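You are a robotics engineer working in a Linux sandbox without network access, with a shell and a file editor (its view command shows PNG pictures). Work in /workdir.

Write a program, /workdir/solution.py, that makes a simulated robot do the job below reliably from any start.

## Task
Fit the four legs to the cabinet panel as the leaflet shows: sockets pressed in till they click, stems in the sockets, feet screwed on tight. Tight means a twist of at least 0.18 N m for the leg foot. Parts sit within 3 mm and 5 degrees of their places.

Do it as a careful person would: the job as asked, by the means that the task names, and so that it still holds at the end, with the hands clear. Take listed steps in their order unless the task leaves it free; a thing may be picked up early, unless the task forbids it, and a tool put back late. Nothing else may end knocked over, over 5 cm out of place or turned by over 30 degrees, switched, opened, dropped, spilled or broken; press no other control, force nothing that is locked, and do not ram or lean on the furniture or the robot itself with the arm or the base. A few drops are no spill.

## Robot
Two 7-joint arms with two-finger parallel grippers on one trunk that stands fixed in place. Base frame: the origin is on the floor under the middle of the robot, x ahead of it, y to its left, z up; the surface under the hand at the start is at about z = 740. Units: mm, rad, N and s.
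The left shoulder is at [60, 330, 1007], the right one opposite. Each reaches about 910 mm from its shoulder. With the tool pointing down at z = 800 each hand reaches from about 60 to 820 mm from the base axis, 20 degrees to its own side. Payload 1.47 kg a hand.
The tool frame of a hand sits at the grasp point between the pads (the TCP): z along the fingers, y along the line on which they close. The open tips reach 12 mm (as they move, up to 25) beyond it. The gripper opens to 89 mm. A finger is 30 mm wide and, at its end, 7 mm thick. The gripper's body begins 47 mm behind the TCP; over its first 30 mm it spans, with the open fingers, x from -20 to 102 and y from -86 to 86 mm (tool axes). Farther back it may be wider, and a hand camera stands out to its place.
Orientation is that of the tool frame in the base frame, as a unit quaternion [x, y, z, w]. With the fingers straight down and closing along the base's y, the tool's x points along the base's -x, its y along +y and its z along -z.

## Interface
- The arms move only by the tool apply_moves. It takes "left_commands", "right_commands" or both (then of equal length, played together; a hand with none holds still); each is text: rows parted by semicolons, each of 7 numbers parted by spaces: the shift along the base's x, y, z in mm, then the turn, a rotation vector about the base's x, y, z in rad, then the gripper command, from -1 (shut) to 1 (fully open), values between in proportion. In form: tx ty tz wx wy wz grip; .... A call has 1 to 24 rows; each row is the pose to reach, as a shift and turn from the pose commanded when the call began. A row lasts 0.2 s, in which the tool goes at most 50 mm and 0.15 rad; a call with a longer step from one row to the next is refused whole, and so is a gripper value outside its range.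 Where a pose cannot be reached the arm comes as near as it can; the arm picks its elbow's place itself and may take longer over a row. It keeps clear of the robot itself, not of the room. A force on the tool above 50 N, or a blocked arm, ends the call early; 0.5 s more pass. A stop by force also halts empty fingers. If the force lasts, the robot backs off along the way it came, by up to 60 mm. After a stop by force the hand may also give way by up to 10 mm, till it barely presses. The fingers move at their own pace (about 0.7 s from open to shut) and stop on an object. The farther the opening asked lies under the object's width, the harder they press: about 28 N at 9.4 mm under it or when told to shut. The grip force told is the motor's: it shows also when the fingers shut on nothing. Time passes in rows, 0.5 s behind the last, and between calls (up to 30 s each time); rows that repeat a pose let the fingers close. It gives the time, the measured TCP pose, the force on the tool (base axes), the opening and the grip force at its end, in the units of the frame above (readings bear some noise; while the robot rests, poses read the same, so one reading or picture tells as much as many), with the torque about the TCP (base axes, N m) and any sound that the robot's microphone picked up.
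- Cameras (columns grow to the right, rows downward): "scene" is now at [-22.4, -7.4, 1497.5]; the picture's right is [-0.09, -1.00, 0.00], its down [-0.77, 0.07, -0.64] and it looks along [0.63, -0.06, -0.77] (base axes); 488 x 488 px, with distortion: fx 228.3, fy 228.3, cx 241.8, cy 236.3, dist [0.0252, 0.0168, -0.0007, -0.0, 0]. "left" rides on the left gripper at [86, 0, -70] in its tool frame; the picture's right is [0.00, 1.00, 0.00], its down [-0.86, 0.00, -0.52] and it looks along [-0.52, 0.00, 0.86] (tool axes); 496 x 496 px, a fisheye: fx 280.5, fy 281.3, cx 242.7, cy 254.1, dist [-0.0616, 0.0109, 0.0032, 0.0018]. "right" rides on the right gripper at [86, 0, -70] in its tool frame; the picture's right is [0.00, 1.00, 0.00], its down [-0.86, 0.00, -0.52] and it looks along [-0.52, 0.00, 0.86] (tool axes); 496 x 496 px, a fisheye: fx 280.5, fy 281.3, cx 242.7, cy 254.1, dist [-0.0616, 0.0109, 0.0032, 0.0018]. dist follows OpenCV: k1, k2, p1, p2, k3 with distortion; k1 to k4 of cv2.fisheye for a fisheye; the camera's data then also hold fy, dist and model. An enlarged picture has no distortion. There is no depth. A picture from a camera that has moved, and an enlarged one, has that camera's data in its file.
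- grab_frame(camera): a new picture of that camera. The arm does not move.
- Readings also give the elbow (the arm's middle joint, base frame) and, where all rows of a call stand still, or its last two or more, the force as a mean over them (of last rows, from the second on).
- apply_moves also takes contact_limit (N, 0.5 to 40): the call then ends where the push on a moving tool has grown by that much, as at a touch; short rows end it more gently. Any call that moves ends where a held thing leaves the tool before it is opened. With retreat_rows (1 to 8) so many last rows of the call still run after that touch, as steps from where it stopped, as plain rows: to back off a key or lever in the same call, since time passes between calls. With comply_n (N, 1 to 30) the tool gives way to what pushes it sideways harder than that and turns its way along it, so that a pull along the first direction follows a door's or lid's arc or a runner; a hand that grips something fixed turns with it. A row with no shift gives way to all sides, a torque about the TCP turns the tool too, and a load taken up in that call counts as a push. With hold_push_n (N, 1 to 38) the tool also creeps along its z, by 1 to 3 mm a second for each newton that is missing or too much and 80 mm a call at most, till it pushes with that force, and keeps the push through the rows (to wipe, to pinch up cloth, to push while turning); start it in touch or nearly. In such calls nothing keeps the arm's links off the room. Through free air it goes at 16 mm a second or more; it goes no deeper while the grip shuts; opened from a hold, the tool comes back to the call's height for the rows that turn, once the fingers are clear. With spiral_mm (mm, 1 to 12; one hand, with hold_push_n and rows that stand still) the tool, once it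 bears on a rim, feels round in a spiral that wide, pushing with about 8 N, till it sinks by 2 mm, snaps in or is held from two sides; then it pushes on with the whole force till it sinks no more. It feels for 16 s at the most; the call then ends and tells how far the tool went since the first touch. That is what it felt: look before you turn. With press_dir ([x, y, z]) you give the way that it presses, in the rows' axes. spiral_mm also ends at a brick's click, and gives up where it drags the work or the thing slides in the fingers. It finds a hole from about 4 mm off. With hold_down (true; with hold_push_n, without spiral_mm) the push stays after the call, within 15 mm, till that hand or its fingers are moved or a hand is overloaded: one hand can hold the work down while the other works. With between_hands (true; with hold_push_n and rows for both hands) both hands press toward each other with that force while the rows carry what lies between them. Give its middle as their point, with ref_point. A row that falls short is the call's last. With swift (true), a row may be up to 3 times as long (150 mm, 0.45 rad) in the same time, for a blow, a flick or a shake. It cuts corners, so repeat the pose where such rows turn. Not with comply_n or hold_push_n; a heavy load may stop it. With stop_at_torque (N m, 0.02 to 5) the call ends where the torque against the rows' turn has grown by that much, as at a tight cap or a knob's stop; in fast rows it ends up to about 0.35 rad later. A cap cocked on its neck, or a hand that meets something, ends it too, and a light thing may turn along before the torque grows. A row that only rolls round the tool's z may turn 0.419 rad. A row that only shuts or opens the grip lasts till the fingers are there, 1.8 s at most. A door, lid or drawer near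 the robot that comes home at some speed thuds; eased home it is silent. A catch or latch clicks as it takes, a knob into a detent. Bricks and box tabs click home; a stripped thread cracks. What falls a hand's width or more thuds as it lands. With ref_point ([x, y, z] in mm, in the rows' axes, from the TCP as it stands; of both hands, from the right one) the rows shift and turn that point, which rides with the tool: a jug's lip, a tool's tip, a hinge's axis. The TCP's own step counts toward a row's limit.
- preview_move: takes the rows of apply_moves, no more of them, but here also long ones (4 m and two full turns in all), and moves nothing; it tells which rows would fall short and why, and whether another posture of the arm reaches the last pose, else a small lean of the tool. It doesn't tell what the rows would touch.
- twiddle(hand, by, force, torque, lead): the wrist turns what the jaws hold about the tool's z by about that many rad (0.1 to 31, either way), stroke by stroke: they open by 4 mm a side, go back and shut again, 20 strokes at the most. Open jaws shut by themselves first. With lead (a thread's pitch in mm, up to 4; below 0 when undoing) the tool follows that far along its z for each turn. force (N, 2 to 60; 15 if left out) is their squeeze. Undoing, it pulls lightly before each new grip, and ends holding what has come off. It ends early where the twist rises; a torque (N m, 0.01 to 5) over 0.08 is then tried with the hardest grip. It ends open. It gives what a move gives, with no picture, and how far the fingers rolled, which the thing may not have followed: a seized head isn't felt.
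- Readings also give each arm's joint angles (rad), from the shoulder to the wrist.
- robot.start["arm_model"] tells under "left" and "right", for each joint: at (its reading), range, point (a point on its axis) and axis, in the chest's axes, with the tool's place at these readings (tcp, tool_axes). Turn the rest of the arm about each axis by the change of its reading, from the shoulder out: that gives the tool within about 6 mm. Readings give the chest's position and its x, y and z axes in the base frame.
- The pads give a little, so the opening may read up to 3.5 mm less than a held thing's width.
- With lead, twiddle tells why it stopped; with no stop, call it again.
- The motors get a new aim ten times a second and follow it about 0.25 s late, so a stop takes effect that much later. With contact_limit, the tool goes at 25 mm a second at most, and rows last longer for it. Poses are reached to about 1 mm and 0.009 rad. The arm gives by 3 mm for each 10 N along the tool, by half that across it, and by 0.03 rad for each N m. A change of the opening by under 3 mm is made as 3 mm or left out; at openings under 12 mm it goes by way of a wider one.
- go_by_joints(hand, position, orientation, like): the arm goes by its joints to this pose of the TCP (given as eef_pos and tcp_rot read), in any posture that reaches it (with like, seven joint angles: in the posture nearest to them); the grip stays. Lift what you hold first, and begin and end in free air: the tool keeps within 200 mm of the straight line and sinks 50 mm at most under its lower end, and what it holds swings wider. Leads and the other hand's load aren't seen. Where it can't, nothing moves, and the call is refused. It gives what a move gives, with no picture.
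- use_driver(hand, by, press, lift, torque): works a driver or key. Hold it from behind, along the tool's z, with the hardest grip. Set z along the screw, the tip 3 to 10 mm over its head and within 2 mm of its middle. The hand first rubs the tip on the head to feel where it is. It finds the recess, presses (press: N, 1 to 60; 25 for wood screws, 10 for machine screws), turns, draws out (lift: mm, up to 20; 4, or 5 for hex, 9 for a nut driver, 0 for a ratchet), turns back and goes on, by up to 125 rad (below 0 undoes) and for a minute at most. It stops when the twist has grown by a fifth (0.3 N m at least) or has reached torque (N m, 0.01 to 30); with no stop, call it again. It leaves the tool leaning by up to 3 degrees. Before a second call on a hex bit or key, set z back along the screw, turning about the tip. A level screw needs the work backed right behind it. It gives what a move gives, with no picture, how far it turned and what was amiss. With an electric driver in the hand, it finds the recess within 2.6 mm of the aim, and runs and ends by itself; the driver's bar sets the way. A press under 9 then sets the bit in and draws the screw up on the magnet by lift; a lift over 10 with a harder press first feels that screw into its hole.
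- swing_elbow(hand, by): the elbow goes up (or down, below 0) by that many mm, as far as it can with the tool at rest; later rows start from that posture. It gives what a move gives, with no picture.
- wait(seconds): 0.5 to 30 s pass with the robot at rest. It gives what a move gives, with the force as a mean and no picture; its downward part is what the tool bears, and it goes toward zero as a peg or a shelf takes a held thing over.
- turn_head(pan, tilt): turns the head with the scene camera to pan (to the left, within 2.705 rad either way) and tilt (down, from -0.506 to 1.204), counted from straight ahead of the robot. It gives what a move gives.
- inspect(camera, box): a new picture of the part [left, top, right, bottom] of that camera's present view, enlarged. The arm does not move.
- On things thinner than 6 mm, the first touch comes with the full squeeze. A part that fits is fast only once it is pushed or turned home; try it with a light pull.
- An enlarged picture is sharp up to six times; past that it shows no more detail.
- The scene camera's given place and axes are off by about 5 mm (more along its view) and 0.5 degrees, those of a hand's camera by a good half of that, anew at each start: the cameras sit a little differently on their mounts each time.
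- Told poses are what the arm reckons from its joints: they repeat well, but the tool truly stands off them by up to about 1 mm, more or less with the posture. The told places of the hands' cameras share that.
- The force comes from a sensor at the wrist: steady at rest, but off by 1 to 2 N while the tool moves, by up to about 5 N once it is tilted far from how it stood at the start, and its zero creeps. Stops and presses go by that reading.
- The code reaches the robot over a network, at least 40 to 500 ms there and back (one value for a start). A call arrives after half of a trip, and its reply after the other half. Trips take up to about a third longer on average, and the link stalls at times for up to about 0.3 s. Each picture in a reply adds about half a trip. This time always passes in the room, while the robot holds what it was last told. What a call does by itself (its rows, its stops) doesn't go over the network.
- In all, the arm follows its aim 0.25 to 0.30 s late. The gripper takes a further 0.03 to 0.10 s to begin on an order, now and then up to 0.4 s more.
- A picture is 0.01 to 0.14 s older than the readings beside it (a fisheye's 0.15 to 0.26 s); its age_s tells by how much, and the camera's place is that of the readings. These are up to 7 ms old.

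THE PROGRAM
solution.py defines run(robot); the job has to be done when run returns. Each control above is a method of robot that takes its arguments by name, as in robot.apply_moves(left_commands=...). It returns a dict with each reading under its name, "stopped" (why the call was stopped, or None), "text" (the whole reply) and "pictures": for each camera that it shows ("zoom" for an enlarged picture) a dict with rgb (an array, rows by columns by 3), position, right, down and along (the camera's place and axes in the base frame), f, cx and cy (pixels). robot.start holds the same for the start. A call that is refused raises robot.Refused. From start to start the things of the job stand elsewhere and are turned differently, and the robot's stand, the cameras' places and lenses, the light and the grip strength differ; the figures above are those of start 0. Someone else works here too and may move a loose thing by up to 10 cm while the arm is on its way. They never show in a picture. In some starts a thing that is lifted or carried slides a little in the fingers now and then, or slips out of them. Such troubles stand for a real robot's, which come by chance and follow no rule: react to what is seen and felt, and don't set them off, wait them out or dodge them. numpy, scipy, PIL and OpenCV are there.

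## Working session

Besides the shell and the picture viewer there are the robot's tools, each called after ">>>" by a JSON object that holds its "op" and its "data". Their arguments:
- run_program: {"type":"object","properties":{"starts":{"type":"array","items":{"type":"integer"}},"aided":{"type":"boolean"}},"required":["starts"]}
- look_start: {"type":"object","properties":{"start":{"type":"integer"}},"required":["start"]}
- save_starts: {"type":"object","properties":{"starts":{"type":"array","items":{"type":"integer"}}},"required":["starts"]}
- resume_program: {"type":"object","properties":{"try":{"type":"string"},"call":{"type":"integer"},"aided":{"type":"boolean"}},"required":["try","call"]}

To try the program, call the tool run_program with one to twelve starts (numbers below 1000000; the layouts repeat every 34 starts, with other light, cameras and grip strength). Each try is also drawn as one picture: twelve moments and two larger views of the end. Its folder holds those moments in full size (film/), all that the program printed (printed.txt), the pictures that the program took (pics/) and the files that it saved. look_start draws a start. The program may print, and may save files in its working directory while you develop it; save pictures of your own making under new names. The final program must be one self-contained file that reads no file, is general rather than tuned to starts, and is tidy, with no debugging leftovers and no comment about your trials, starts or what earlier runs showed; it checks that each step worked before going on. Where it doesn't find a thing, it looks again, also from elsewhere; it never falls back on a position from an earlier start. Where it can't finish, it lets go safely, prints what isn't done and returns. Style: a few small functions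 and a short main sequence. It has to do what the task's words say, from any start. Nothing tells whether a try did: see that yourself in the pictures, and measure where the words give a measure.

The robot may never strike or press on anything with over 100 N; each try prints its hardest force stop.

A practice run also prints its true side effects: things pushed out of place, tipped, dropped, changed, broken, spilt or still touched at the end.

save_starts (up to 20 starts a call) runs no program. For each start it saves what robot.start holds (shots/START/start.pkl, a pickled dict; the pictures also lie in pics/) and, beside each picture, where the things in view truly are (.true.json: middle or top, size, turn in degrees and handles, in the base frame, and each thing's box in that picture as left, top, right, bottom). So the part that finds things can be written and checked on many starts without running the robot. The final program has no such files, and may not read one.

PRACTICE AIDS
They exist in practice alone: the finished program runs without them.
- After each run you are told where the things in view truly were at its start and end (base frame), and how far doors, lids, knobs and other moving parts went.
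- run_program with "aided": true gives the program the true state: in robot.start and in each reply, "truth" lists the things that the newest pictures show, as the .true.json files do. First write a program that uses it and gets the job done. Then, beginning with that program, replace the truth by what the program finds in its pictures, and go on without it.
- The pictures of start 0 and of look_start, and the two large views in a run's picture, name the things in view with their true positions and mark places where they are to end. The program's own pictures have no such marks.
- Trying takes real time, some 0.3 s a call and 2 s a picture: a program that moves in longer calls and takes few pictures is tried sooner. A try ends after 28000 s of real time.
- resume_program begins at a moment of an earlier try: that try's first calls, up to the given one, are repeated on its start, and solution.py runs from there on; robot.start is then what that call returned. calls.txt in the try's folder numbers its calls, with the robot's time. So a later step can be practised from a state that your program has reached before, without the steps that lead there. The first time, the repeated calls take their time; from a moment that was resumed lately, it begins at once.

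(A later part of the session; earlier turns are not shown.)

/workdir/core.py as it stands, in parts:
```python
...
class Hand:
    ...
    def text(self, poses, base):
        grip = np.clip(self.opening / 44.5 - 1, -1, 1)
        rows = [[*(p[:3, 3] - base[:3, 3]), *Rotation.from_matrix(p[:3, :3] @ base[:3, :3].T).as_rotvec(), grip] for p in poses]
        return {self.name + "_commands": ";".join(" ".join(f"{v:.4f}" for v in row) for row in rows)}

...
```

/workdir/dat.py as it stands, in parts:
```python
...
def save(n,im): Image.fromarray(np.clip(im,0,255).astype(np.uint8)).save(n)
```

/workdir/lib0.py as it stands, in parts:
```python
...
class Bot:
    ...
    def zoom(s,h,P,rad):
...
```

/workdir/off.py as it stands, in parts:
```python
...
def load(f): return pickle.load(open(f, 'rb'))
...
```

>>> {"op": "run_program", "data": {"starts": [186,188,190,191,193,194,196,197,199,200,201]}}

```text
start 186: the program ran to its end; ended at 1202 s after 540 calls; force stops 0; side effects: none; picture: runs/032_start186/film.png
truly, at the start (base frame, mm): leg stem middle [857.0, -300.0, 790.0], turned 178.0 degrees; leg stem middle [726.0, -334.0, 790.0], turned 92.0 degrees; leg stem middle [451.0, -311.0, 790.0], turned 126.0 degrees; leg stem middle [798.0, -319.0, 790.0], turned 1.0 degrees; leg socket middle [569.0, 301.0, 757.0], turned 130.0 degrees; leg foot middle [442.0, -197.0, 755.0], turned 63.0 degrees; leg socket middle [721.0, 430.0, 757.0], turned -169.0 degrees; leg foot middle [469.0, -457.0, 755.0], turned 172.0 degrees; leg socket middle [714.0, 241.0, 757.0], turned -54.0 degrees; leg foot middle [549.0, -379.0, 755.0], turned -62.0 degrees; leg socket middle [486.0, 221.0, 757.0], turned -86.0 degrees; leg foot middle [771.0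, -448.0, 755.0], turned 156.0 degrees
truly, at the end (base frame, mm): leg stem middle [690.0, 90.0, 825.0], turned -152.0 degrees; leg stem middle [540.0, -190.0, 825.0], turned 87.0 degrees; leg stem middle [690.0, -190.0, 825.0], turned 147.0 degrees; leg stem middle [540.0, 90.0, 825.0], turned 27.0 degrees; leg socket middle [540.0, 90.0, 778.0], turned 90.0 degrees; leg foot middle [690.0, 90.0, 875.0], turned -142.0 degrees; leg socket middle [540.0, -190.0, 778.0], turned 90.0 degrees; leg foot middle [540.0, -190.0, 875.0], turned -151.0 degrees; leg socket middle [690.0, 90.0, 778.0], turned -90.0 degrees; leg foot middle [690.0, -190.0, 875.0], turned -42.0 degrees; leg socket middle [690.0, -190.0, 778.0], turned -90.0 degrees; leg foot middle [540.0, 90.0, 875.0], turned 19.0 degrees
Leg 2: socket pressed in till it clicked.
Leg 1: socket pressed in till it clicked.
Leg 3: socket pressed in till it clicked.
Leg 4: socket pressed in till it clicked.
Leg 2: stem pushed into its socket.
Leg 4: stem pushed into its socket.
Leg 3: stem pushed into its socket.
Leg 1: stem pushed into its socket.
Leg 1: foot screwed on with 0.26 N m.
Leg 2: foot screwed on with 0.27 N m.
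Leg 4: foot screwed on with 0.27 N m.
Trying again: the grip missed the foot.
Leg 3: foot screwed on with 0.26 N m.

start 188: the program ran to its end; ended at 1048 s after 473 calls; force stops 0; side effects: none; picture: runs/032_start188/film.png
truly, at the start (base frame, mm): leg stem middle [826.0, -353.0, 790.0], turned 55.0 degrees; leg stem middle [559.0, -323.0, 790.0], turned -67.0 degrees; leg stem middle [731.0, -234.0, 790.0], turned -140.0 degrees; leg stem middle [461.0, -309.0, 790.0], turned 60.0 degrees; leg socket middle [473.0, 333.0, 757.0], turned 141.0 degrees; leg foot middle [486.0, -435.0, 755.0], turned 156.0 degrees; leg socket middle [727.0, 419.0, 757.0], turned -1.0 degrees; leg foot middle [680.0, -373.0, 755.0], turned 27.0 degrees; leg socket middle [549.0, 563.0, 757.0], turned 150.0 degrees; leg foot middle [476.0, -195.0, 755.0], turned -14.0 degrees; leg socket middle [776.0, 326.0, 757.0], turned -75.0 degrees; leg foot middle [445.0, -33.0, 755.0], turned 92.0 degrees
truly, at the end (base frame, mm): leg stem middle [540.0, 190.0, 825.0], turned 147.0 degrees; leg stem middle [690.0, 190.0, 825.0], turned -33.0 degrees; leg stem middle [690.0, -90.0, 825.0], turned -153.0 degrees; leg stem middle [540.0, -90.0, 825.0], turned 87.0 degrees; leg socket middle [690.0, 190.0, 778.0], turned 90.0 degrees; leg foot middle [540.0, -90.0, 875.0], turned -159.0 degrees; leg socket middle [540.0, 190.0, 778.0], turned -90.0 degrees; leg foot middle [690.0, -90.0, 875.0], turned 55.0 degrees; leg socket middle [540.0, -90.0, 778.0], turned 90.0 degrees; leg foot middle [540.0, 190.0, 875.0], turned 67.0 degrees; leg socket middle [690.0, -90.0, 778.0], turned -90.0 degrees; leg foot middle [690.0, 190.0, 875.0], turned 86.0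 degrees
Leg 1: socket pressed in till it clicked.
Leg 3: socket pressed in till it clicked.
Leg 4: socket pressed in till it clicked.
Leg 2: socket pressed in till it clicked.
Leg 2: stem pushed into its socket.
Leg 4: stem pushed into its socket.
Leg 1: stem pushed into its socket.
Leg 3: stem pushed into its socket.
Leg 1: foot screwed on with 0.26 N m.
Leg 3: foot screwed on with 0.27 N m.
Leg 2: foot screwed on with 0.26 N m.
Leg 4: foot screwed on with 0.27 N m.

start 190: the program ran to its end; ended at 1039 s after 487 calls; force stops 0; side effects: none; picture: runs/032_start190/film.png
truly, at the start (base frame, mm): leg stem middle [761.0, -225.0, 790.0], turned 131.0 degrees; leg stem middle [793.0, -356.0, 790.0], turned -6.0 degrees; leg stem middle [540.0, -264.0, 790.0], turned -140.0 degrees; leg stem middle [599.0, -438.0, 790.0], turned 159.0 degrees; leg socket middle [472.0, 225.0, 758.0], turned 175.0 degrees; leg foot middle [563.0, -369.0, 755.0], turned -83.0 degrees; leg socket middle [520.0, 398.0, 757.0], turned 34.0 degrees; leg foot middle [497.0, -518.0, 755.0], turned 148.0 degrees; leg socket middle [750.0, 318.0, 757.0], turned 5.0 degrees; leg foot middle [429.0, -123.0, 755.0], turned -6.0 degrees; leg socket middle [602.0, 277.0, 757.0], turned 30.0 degrees; leg foot middle [697.0, -472.0, 755.0], turned -30.0 degrees
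truly, at the end (base frame, mm): leg stem middle [540.0, 140.0, 825.0], turned 147.0 degrees; leg stem middle [690.0, 140.0, 825.0], turned 27.0 degrees; leg stem middle [690.0, -140.0, 825.0], turned -153.0 degrees; leg stem middle [540.0, -140.0, 825.0], turned -153.0 degrees; leg socket middle [690.0, -140.0, 778.0], turned 90.0 degrees; leg foot middle [690.0, -140.0, 875.0], turned -59.0 degrees; leg socket middle [540.0, -140.0, 778.0], turned 90.0 degrees; leg foot middle [540.0, 140.0, 875.0], turned -145.0 degrees; leg socket middle [540.0, 140.0, 778.0], turned 90.0 degrees; leg foot middle [690.0, 140.0, 875.0], turned -46.0 degrees; leg socket middle [690.0, 140.0, 778.0], turned 90.0 degrees; leg foot middle [540.0, -140.0, 875.0], turned 12.0 degrees
Leg 1: socket pressed in till it clicked.
Leg 3: socket pressed in till it clicked.
Leg 4: socket pressed in till it clicked.
Leg 2: socket pressed in till it clicked.
Leg 2: stem pushed into its socket.
Leg 4: stem pushed into its socket.
Leg 3: stem pushed into its socket.
Leg 1: stem pushed into its socket.
Leg 1: foot screwed on with 0.26 N m.
Leg 2: foot screwed on with 0.26 N m.
Leg 4: foot screwed on with 0.27 N m.
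Leg 3: foot screwed on with 0.27 N m.

start 191: the program ran to its end; ended at 1096 s after 487 calls; force stops 0; side effects: none; picture: runs/032_start191/film.png
truly, at the start (base frame, mm): leg stem middle [518.0, -158.0, 790.0], turned -120.0 degrees; leg stem middle [645.0, -25.0, 790.0], turned -38.0 degrees; leg stem middle [544.0, -96.0, 790.0], turned 109.0 degrees; leg stem middle [753.0, -223.0, 790.0], turned -111.0 degrees; leg socket middle [549.0, 577.0, 757.0], turned 40.0 degrees; leg foot middle [723.0, -36.0, 755.0], turned 56.0 degrees; leg socket middle [487.0, 693.0, 757.0], turned 12.0 degrees; leg foot middle [446.0, -81.0, 755.0], turned -1.0 degrees; leg socket middle [657.0, 580.0, 757.0], turned -28.0 degrees; leg foot middle [625.0, -223.0, 755.0], turned -29.0 degrees; leg socket middle [737.0, 669.0, 757.0], turned 154.0 degrees; leg foot middle [439.0, 47.0, 755.0], turned -98.0 degrees
truly, at the end (base frame, mm): leg stem middle [690.0, 110.0, 825.0], turned -93.0 degrees; leg stem middle [690.0, 390.0, 825.0], turned 27.0 degrees; leg stem middle [540.0, 390.0, 825.0], turned -153.0 degrees; leg stem middle [540.0, 110.0, 825.0], turned -93.0 degrees; leg socket middle [540.0, 390.0, 778.0], turned 90.0 degrees; leg foot middle [689.0, 110.0, 876.0], turned 90.0 degrees; leg socket middle [690.0, 110.0, 778.0], turned -90.0 degrees; leg foot middle [540.0, 390.0, 875.0], turned 59.0 degrees; leg socket middle [690.0, 390.0, 778.0], turned -90.0 degrees; leg foot middle [540.0, 110.0, 875.0], turned 4.0 degrees; leg socket middle [540.0, 110.0, 778.0], turned 90.0 degrees; leg foot middle [690.0, 390.0, 875.0], turned -70.0 degrees
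Leg 1: socket pressed in till it clicked.
Leg 3: socket pressed in till it clicked.
Leg 2: socket pressed in till it clicked.
Trying again: the left hand was stopped: stopped in row 13 (left hand): the held thing left the tool; the commanded pose is now the measured one.
Leg 4: socket pressed in till it clicked.
Leg 1: stem pushed into its socket.
Leg 3: stem pushed into its socket.
Leg 2: stem pushed into its socket.
Leg 4: stem pushed into its socket.
Leg 1: foot screwed on with 0.27 N m.
Leg 3: foot screwed on with 0.27 N m.
Leg 4: foot screwed on with 0.27 N m.
Leg 2: foot screwed on with 0.27 N m.

start 193: the program ran to its end; ended at 960 s after 479 calls; force stops 0; side effects: none; picture: runs/032_start193/film.png
truly, at the start (base frame, mm): leg stem middle [590.0, -272.0, 790.0], turned 67.0 degrees; leg stem middle [517.0, -417.0, 790.0], turned -78.0 degrees; leg stem middle [915.0, -309.0, 790.0], turned -77.0 degrees; leg stem middle [795.0, -257.0, 790.0], turned 95.0 degrees; leg socket middle [477.0, 344.0, 757.0], turned -95.0 degrees; leg foot middle [462.0, -222.0, 755.0], turned 26.0 degrees; leg socket middle [597.0, 336.0, 757.0], turned 114.0 degrees; leg foot middle [444.0, -97.0, 755.0], turned -150.0 degrees; leg socket middle [705.0, 295.0, 757.0], turned 172.0 degrees; leg foot middle [495.0, -313.0, 755.0], turned 75.0 degrees; leg socket middle [728.0, 556.0, 757.0], turned 59.0 degrees; leg foot middle [761.0, -324.0, 755.0], turned 177.0 degrees
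truly, at the end (base frame, mm): leg stem middle [690.0, -90.0, 825.0], turned 88.0 degrees; leg stem middle [540.0, -90.0, 825.0], turned -33.0 degrees; leg stem middle [540.0, 190.0, 825.0], turned -153.0 degrees; leg stem middle [690.0, 190.0, 825.0], turned 147.0 degrees; leg socket middle [540.0, 190.0, 778.0], turned -90.0 degrees; leg foot middle [690.0, 190.0, 875.0], turned 78.0 degrees; leg socket middle [540.0, -90.0, 778.0], turned 90.0 degrees; leg foot middle [540.0, 190.0, 875.0], turned 24.0 degrees; leg socket middle [690.0, 190.0, 778.0], turned 90.0 degrees; leg foot middle [690.0, -90.0, 875.0], turned 103.0 degrees; leg socket middle [690.0, -90.0, 778.0], turned -90.0 degrees; leg foot middle [540.0, -90.0, 875.0], turned -151.0 degrees
Leg 1: socket pressed in till it clicked.
Leg 3: socket pressed in till it clicked.
Leg 4: socket pressed in till it clicked.
Leg 2: socket pressed in till it clicked.
Leg 2: stem pushed into its socket.
Leg 4: stem pushed into its socket.
Leg 1: stem pushed into its socket.
Leg 3: stem pushed into its socket.
Leg 1: foot screwed on with 0.27 N m.
Leg 3: foot screwed on with 0.27 N m.
Leg 2: foot screwed on with 0.27 N m.
Leg 4: foot screwed on with 0.28 N m.

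start 194: the program ran to its end; ended at 1226 s after 597 calls; force stops 0; side effects: none; picture: runs/032_start194/film.png
truly, at the start (base frame, mm): leg stem middle [651.0, -108.0, 790.0], turned 87.0 degrees; leg stem middle [596.0, -111.0, 790.0], turned -88.0 degrees; leg stem middle [614.0, -220.0, 790.0], turned 31.0 degrees; leg stem middle [460.0, -60.0, 790.0], turned -20.0 degrees; leg socket middle [455.0, 196.0, 758.0], turned -68.0 degrees; leg foot middle [505.0, -195.0, 755.0], turned -86.0 degrees; leg socket middle [494.0, 641.0, 757.0], turned 111.0 degrees; leg foot middle [555.0, -336.0, 755.0], turned -102.0 degrees; leg socket middle [524.0, 459.0, 757.0], turned -62.0 degrees; leg foot middle [782.0, -137.0, 755.0], turned 85.0 degrees; leg socket middle [703.0, 459.0, 757.0], turned 56.0 degrees; leg foot middle [752.0, -249.0, 755.0], turned 153.0 degrees
truly, at the end (base frame, mm): leg stem middle [540.0, 10.0, 825.0], turned 87.0 degrees; leg stem middle [540.0, 290.0, 825.0], turned -93.0 degrees; leg stem middle [690.0, 10.0, 825.0], turned 87.0 degrees; leg stem middle [690.0, 290.0, 825.0], turned 27.0 degrees; leg socket middle [540.0, 10.0, 778.0], turned -90.0 degrees; leg foot middle [690.0, 290.0, 875.0], turned -38.0 degrees; leg socket middle [690.0, 10.0, 778.0], turned 90.0 degrees; leg foot middle [540.0, 290.0, 875.0], turned -22.0 degrees; leg socket middle [690.0, 290.0, 778.0], turned -90.0 degrees; leg foot middle [690.0, 10.0, 875.0], turned 134.0 degrees; leg socket middle [540.0, 290.0, 778.0], turned 90.0 degrees; leg foot middle [540.0, 10.0, 875.0], turned -178.0 degrees
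Trying again: the socket does not sit straight in the fingers.
Leg 4: socket pressed in till it clicked.
Leg 1: socket pressed in till it clicked.
Leg 3: socket pressed in till it clicked.
Leg 2: socket pressed in till it clicked.
Leg 1: stem pushed into its socket.
Leg 3: stem pushed into its socket.
Leg 4: stem pushed into its socket.
Leg 2: stem pushed into its socket.
Leg 1: foot screwed on with 0.27 N m.
Leg 4: foot screwed on with 0.27 N m.
Trying again: the foot did not come to stand.
Leg 3: foot screwed on with 0.27 N m.
Leg 2: foot screwed on with 0.26 N m.

start 196: the program ran to its end; ended at 1074 s after 523 calls; force stops 0; side effects: none; picture: runs/032_start196/film.png
truly, at the start (base frame, mm): leg stem middle [464.0, -84.0, 790.0], turned -165.0 degrees; leg stem middle [508.0, -235.0, 790.0], turned -179.0 degrees; leg stem middle [547.0, -293.0, 790.0], turned -34.0 degrees; leg stem middle [576.0, -219.0, 790.0], turned 176.0 degrees; leg socket middle [442.0, 200.0, 757.0], turned -174.0 degrees; leg foot middle [710.0, -240.0, 755.0], turned -51.0 degrees; leg socket middle [471.0, 294.0, 757.0], turned 177.0 degrees; leg foot middle [607.0, -481.0, 755.0], turned 8.0 degrees; leg socket middle [445.0, 99.0, 758.0], turned 143.0 degrees; leg foot middle [740.0, -435.0, 755.0], turned 174.0 degrees; leg socket middle [496.0, 413.0, 757.0], turned 11.0 degrees; leg foot middle [764.0, -347.0, 755.0], turned 106.0 degrees
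truly, at the end (base frame, mm): leg stem middle [690.0, 190.0, 825.0], turned -153.0 degrees; leg stem middle [540.0, -90.0, 825.0], turned -153.0 degrees; leg stem middle [540.0, 190.0, 825.0], turned -33.0 degrees; leg stem middle [690.0, -90.0, 825.0], turned 147.0 degrees; leg socket middle [690.0, -90.0, 778.0], turned 90.0 degrees; leg foot middle [690.0, -90.0, 875.0], turned -36.0 degrees; leg socket middle [690.0, 190.0, 778.0], turned -90.0 degrees; leg foot middle [540.0, 190.0, 875.0], turned 107.0 degrees; leg socket middle [540.0, -90.0, 778.0], turned 90.0 degrees; leg foot middle [690.0, 190.0, 875.0], turned -176.0 degrees; leg socket middle [540.0, 190.0, 778.0], turned 90.0 degrees; leg foot middle [540.0, -90.0, 875.0], turned 139.0 degrees
Leg 2: socket pressed in till it clicked.
Trying again: the socket did not go home.
Leg 4: socket pressed in till it clicked.
Leg 1: socket pressed in till it clicked.
Leg 3: socket pressed in till it clicked.
Leg 1: stem pushed into its socket.
Leg 2: stem pushed into its socket.
Leg 4: stem pushed into its socket.
Leg 3: stem pushed into its socket.
Leg 2: foot screwed on with 0.26 N m.
Leg 4: foot screwed on with 0.27 N m.
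Leg 1: foot screwed on with 0.26 N m.
Leg 3: foot screwed on with 0.27 N m.

start 197: the program ran to its end; ended at 1128 s after 523 calls; force stops 0; side effects: none; picture: runs/032_start197/film.png
truly, at the start (base frame, mm): leg stem middle [602.0, -224.0, 790.0], turned 106.0 degrees; leg stem middle [702.0, -365.0, 790.0], turned -149.0 degrees; leg stem middle [772.0, 14.0, 790.0], turned -69.0 degrees; leg stem middle [581.0, -435.0, 790.0], turned 23.0 degrees; leg socket middle [550.0, 374.0, 757.0], turned -91.0 degrees; leg foot middle [421.0, 109.0, 755.0], turned 177.0 degrees; leg socket middle [707.0, 386.0, 757.0], turned 17.0 degrees; leg foot middle [520.0, -288.0, 755.0], turned -82.0 degrees; leg socket middle [466.0, 398.0, 757.0], turned 94.0 degrees; leg foot middle [718.0, -290.0, 755.0], turned 78.0 degrees; leg socket middle [658.0, 481.0, 757.0], turned 85.0 degrees; leg foot middle [432.0, -130.0, 755.0], turned 168.0 degrees
truly, at the end (base frame, mm): leg stem middle [690.0, -90.0, 825.0], turned 87.0 degrees; leg stem middle [540.0, -90.0, 825.0], turned -153.0 degrees; leg stem middle [690.0, 190.0, 825.0], turned -32.0 degrees; leg stem middle [540.0, 190.0, 825.0], turned 87.0 degrees; leg socket middle [690.0, 190.0, 778.0], turned -90.0 degrees; leg foot middle [690.0, 190.0, 875.0], turned -155.0 degrees; leg socket middle [540.0, -90.0, 778.0], turned 90.0 degrees; leg foot middle [690.0, -90.0, 875.0], turned -54.0 degrees; leg socket middle [540.0, 190.0, 778.0], turned 90.0 degrees; leg foot middle [540.0, -90.0, 875.0], turned 112.0 degrees; leg socket middle [690.0, -90.0, 778.0], turned 90.0 degrees; leg foot middle [540.0, 190.0, 875.0], turned -172.0 degrees
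Leg 1: socket pressed in till it clicked.
Leg 3: socket pressed in till it clicked.
Leg 4: socket pressed in till it clicked.
Trying again: the left hand was stopped: stopped in row 17 (left hand): the held thing left the tool; the commanded pose is now the measured one.
Leg 2: socket pressed in till it clicked.
Leg 2: stem pushed into its socket.
Leg 4: stem pushed into its socket.
Leg 1: stem pushed into its socket.
Leg 3: stem pushed into its socket.
Leg 1: foot screwed on with 0.27 N m.
Leg 3: foot screwed on with 0.27 N m.
Leg 2: foot screwed on with 0.26 N m.
Leg 4: foot screwed on with 0.26 N m.

start 199: the program ran to its end; ended at 1153 s after 533 calls; force stops 0; side effects: none; picture: runs/032_start199/film.png
truly, at the start (base frame, mm): leg stem middle [771.0, -345.0, 790.0], turned 162.0 degrees; leg stem middle [792.0, -228.0, 790.0], turned -7.0 degrees; leg stem middle [585.0, -371.0, 790.0], turned 72.0 degrees; leg stem middle [717.0, -369.0, 790.0], turned -178.0 degrees; leg socket middle [467.0, 148.0, 758.0], turned 67.0 degrees; leg foot middle [694.0, -452.0, 755.0], turned 147.0 degrees; leg socket middle [611.0, 356.0, 757.0], turned -141.0 degrees; leg foot middle [662.0, -301.0, 755.0], turned -97.0 degrees; leg socket middle [564.0, 244.0, 757.0], turned -89.0 degrees; leg foot middle [422.0, -193.0, 755.0], turned 176.0 degrees; leg socket middle [492.0, 341.0, 757.0], turned 178.0 degrees; leg foot middle [490.0, -345.0, 755.0], turned -105.0 degrees
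truly, at the end (base frame, mm): leg stem middle [690.0, 90.0, 825.0], turned -153.0 degrees; leg stem middle [540.0, 90.0, 825.0], turned 27.0 degrees; leg stem middle [540.0, -190.0, 825.0], turned 87.0 degrees; leg stem middle [690.0, -190.0, 825.0], turned -153.0 degrees; leg socket middle [690.0, -190.0, 778.0], turned 90.0 degrees; leg foot middle [540.0, 90.0, 875.0], turned -149.0 degrees; leg socket middle [540.0, 90.0, 778.0], turned -90.0 degrees; leg foot middle [690.0, -190.0, 875.0], turned -4.0 degrees; leg socket middle [690.0, 90.0, 778.0], turned -90.0 degrees; leg foot middle [690.0, 90.0, 875.0], turned -155.0 degrees; leg socket middle [540.0, -190.0, 778.0], turned 90.0 degrees; leg foot middle [540.0, -190.0, 876.0], turned -78.0 degrees
Trying again: the grip missed the socket.
Leg 1: socket pressed in till it clicked.
Leg 3: socket pressed in till it clicked.
Leg 2: socket pressed in till it clicked.
Leg 4: socket pressed in till it clicked.
Leg 2: stem pushed into its socket.
Leg 4: stem pushed into its socket.
Leg 3: stem pushed into its socket.
Leg 1: stem pushed into its socket.
Leg 1: foot screwed on with 0.27 N m.
Leg 2: foot screwed on with 0.26 N m.
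Leg 4: foot screwed on with 0.27 N m.
Leg 3: foot screwed on with 0.26 N m.

start 200: the program ran to its end; ended at 1244 s after 573 calls; force stops 0; side effects: none; picture: runs/032_start200/film.png
truly, at the start (base frame, mm): leg stem middle [554.0, -195.0, 790.0], turned 148.0 degrees; leg stem middle [729.0, -222.0, 790.0], turned -145.0 degrees; leg stem middle [711.0, -73.0, 790.0], turned -6.0 degrees; leg stem middle [555.0, -41.0, 790.0], turned -84.0 degrees; leg socket middle [482.0, 557.0, 757.0], turned 33.0 degrees; leg foot middle [638.0, -98.0, 755.0], turned -115.0 degrees; leg socket middle [525.0, 717.0, 757.0], turned -85.0 degrees; leg foot middle [481.0, -106.0, 755.0], turned -175.0 degrees; leg socket middle [690.0, 545.0, 757.0], turned 99.0 degrees; leg foot middle [800.0, -36.0, 755.0], turned 71.0 degrees; leg socket middle [729.0, 641.0, 757.0], turned 29.0 degrees; leg foot middle [633.0, -4.0, 755.0], turned -34.0 degrees
truly, at the end (base frame, mm): leg stem middle [540.0, 390.0, 825.0], turned 27.0 degrees; leg stem middle [690.0, 110.0, 825.0], turned -93.0 degrees; leg stem middle [540.0, 110.0, 825.0], turned 27.0 degrees; leg stem middle [690.0, 390.0, 825.0], turned -32.0 degrees; leg socket middle [540.0, 390.0, 778.0], turned 90.0 degrees; leg foot middle [539.0, 110.0, 876.0], turned -92.0 degrees; leg socket middle [690.0, 110.0, 778.0], turned -90.0 degrees; leg foot middle [540.0, 390.0, 875.0], turned -116.0 degrees; leg socket middle [690.0, 390.0, 778.0], turned 90.0 degrees; leg foot middle [690.0, 110.0, 875.0], turned 112.0 degrees; leg socket middle [540.0, 110.0, 778.0], turned 90.0 degrees; leg foot middle [690.0, 390.0, 875.0], turned 34.0 degrees
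Leg 1: socket pressed in till it clicked.
Leg 3: socket pressed in till it clicked.
Leg 2: socket pressed in till it clicked.
Leg 4: socket pressed in till it clicked.
Leg 1: stem pushed into its socket.
Leg 4: stem pushed into its socket.
Trying again: the left hand was stopped: stopped in row 24 (left hand): the held thing left the tool; the commanded pose is now the measured one.
Leg 3: stem pushed into its socket.
Leg 2: stem pushed into its socket.
Trying again: the left hand was stopped: stopped in row 1 (left hand): the held thing left the tool; the commanded pose is now the measured one.
Leg 1: foot screwed on with 0.26 N m.
Leg 3: foot screwed on with 0.26 N m.
Leg 4: foot screwed on with 0.27 N m.
Leg 2: foot screwed on with 0.28 N m.

start 201: the program ran to its end; ended at 1166 s after 513 calls; force stops 0; side effects: none; picture: runs/032_start201/film.png
truly, at the start (base frame, mm): leg stem middle [649.0, -239.0, 790.0], turned -131.0 degrees; leg stem middle [450.0, -421.0, 790.0], turned 124.0 degrees; leg stem middle [776.0, -53.0, 790.0], turned 147.0 degrees; leg stem middle [481.0, -213.0, 790.0], turned 88.0 degrees; leg socket middle [463.0, 287.0, 757.0], turned 69.0 degrees; leg foot middle [842.0, -269.0, 755.0], turned -159.0 degrees; leg socket middle [487.0, 508.0, 757.0], turned 95.0 degrees; leg foot middle [696.0, -336.0, 755.0], turned -43.0 degrees; leg socket middle [674.0, 375.0, 757.0], turned 118.0 degrees; leg foot middle [531.0, -314.0, 755.0], turned -13.0 degrees; leg socket middle [728.0, 496.0, 757.0], turned -25.0 degrees; leg foot middle [608.0, -349.0, 755.0], turned 4.0 degrees
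truly, at the end (base frame, mm): leg stem middle [690.0, -90.0, 825.0], turned -93.0 degrees; leg stem middle [540.0, -90.0, 825.0], turned 147.0 degrees; leg stem middle [540.0, 190.0, 825.0], turned 147.0 degrees; leg stem middle [690.0, 190.0, 825.0], turned 147.0 degrees; leg socket middle [690.0, 190.0, 778.0], turned 90.0 degrees; leg foot middle [540.0, 190.0, 875.0], turned 179.0 degrees; leg socket middle [540.0, -90.0, 778.0], turned 90.0 degrees; leg foot middle [540.0, -90.0, 875.0], turned -8.0 degrees; leg socket middle [540.0, 190.0, 778.0], turned 90.0 degrees; leg foot middle [690.0, -90.0, 875.0], turned 16.0 degrees; leg socket middle [690.0, -90.0, 778.0], turned -90.0 degrees; leg foot middle [690.0, 190.0, 875.0], turned -1.0 degrees
Leg 1: socket pressed in till it clicked.
Leg 3: socket pressed in till it clicked.
Leg 4: socket pressed in till it clicked.
Leg 2: socket pressed in till it clicked.
Leg 1: stem pushed into its socket.
Leg 2: stem pushed into its socket.
Leg 4: stem pushed into its socket.
Leg 3: stem pushed into its socket.
Leg 2: foot screwed on with 0.26 N m.
Leg 4: foot screwed on with 0.27 N m.
Leg 1: foot screwed on with 0.28 N m.
Leg 3: foot screwed on with 0.28 N m.
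```

```bash
cd /workdir && cmp solution.py runs/032_start201/solution.py && cmp solution.py runs/031_start171/solution.py && echo "same as tested" && grep -nE 'DEV|\blog\(|\bshow\(|open\(|truth|pickle' solution.py; awk 'length>130' solution.py | wc -l
echo "slip-outs:"; grep -c 'left the tool' runs/03[12]_start*/printed.txt | grep -v ':0' | sed 's/runs.03._start//; s/.printed.txt//' | tr '\n' ' '; echo
cat runs/03[12]_start*/printed.txt | grep 'Trying' | sed 's/stopped in row.*left the tool.*/slip-out/; s/left hand\|right hand/hand/' | sort | uniq -c
cat runs/03[12]_start*/printed.txt | grep -o 'with 0\.[0-9]*\|till it clicked\|no click' | sort | uniq -c
python3 - <<'EOF'
from PIL import Image, ImageDraw
import glob, json
ds=sorted(glob.glob('/workdir/runs/03[12]_start*')); W=240
m=Image.new('RGB',(6*W,4*160))
for i,d in enumerate(ds):
    im=Image.open(sorted(glob.glob(d+'/film/*.png'))[-1]).convert('RGB'); w,h=im.size
    im=im.crop((int(w*.2),int(h*.33),int(w*.8),int(h*.73))).resize((W,160),Image.LANCZOS); ImageDraw.Draw(im).text((3,3),d[-3:],fill='red'); m.paste(im,(i%6*W,i//6*160))
m.save('/workdir/tmp/ends.png')
W=240; m=Image.new('RGB',(6*W,2*W))
for r,(s,k) in enumerate(((196,1),(194,-1))):
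    fs=sorted(glob.glob(f'/workdir/runs/032_start{s}/pics/*zoom.png'), key=lambda f:int(f.split('/')[-1].split('_')[0]))
    sc=[json.load(open(f[:-4]+'.json'))['position'][2]>1400 for f in fs]
    i=[i for i in range(len(fs)-2) if all(sc[i:i+3]) and not sc[i-1]][k]
    for c,f in enumerate(fs[i-3:i+3]):
        im=Image.open(f).convert('RGB'); im.thumbnail((W,W)); ImageDraw.Draw(im).text((4,4),f'{s} '+f.split('/')[-1],fill='red'); m.paste(im,(c*W,r*W))
m.save('/workdir/tmp/m.png')
EOF
```

```text
same as tested
0
slip-outs:
172:1 176:1 182:4 191:1 197:1 200:2 
      1 Trying again: the foot did not come to stand.
      1 Trying again: the grip missed the foot.
      3 Trying again: the grip missed the socket.
     10 Trying again: the hand was stopped: slip-out
      1 Trying again: the socket did not go home.
      1 Trying again: the socket does not sit straight in the fingers.
      2 Trying again: the socket is not as it was.
      1 Trying again: the stem does not sit straight in the fingers.
     88 till it clicked
     31 with 0.26
     37 with 0.27
     15 with 0.28
      4 with 0.29
      1 with 0.30
```

View /workdir/tmp/ends.png

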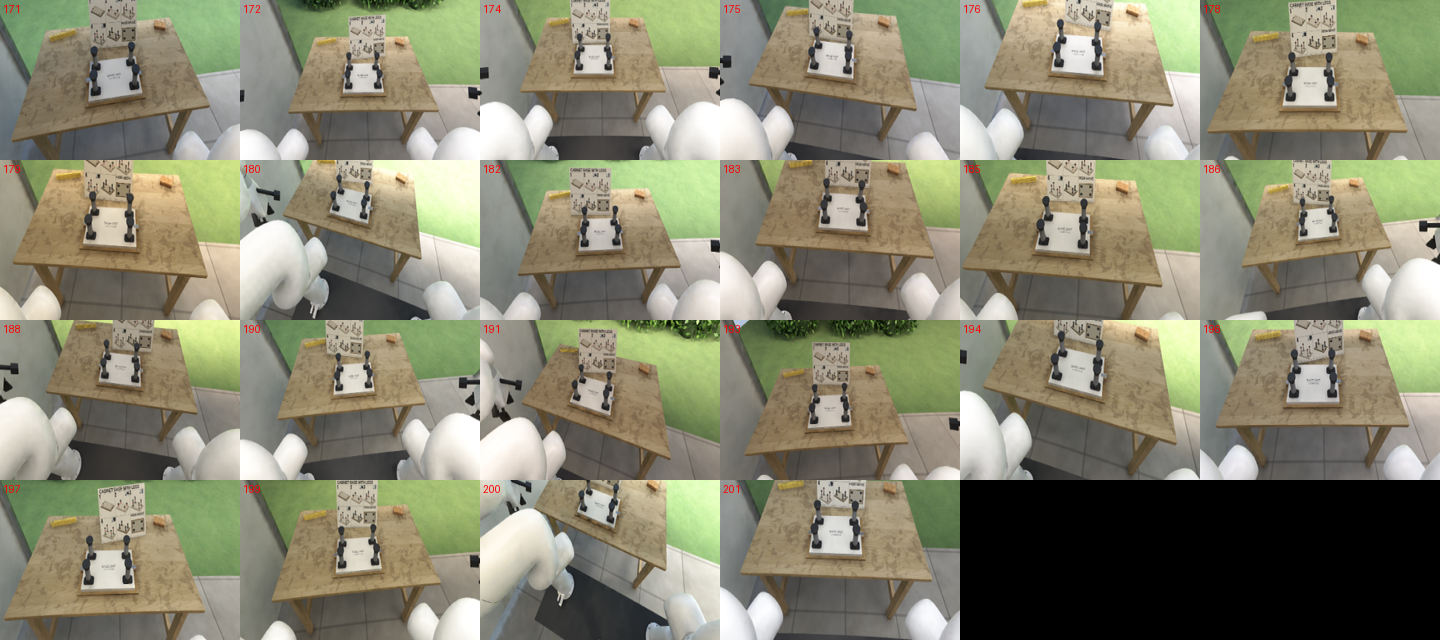

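View /workdir/tmp/m.png

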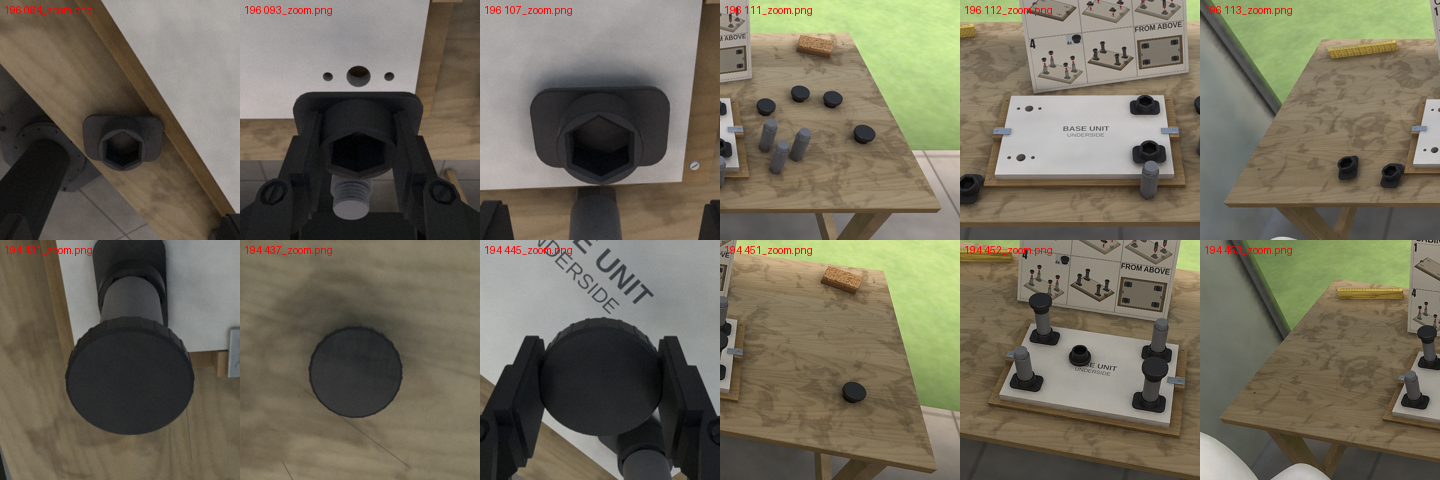

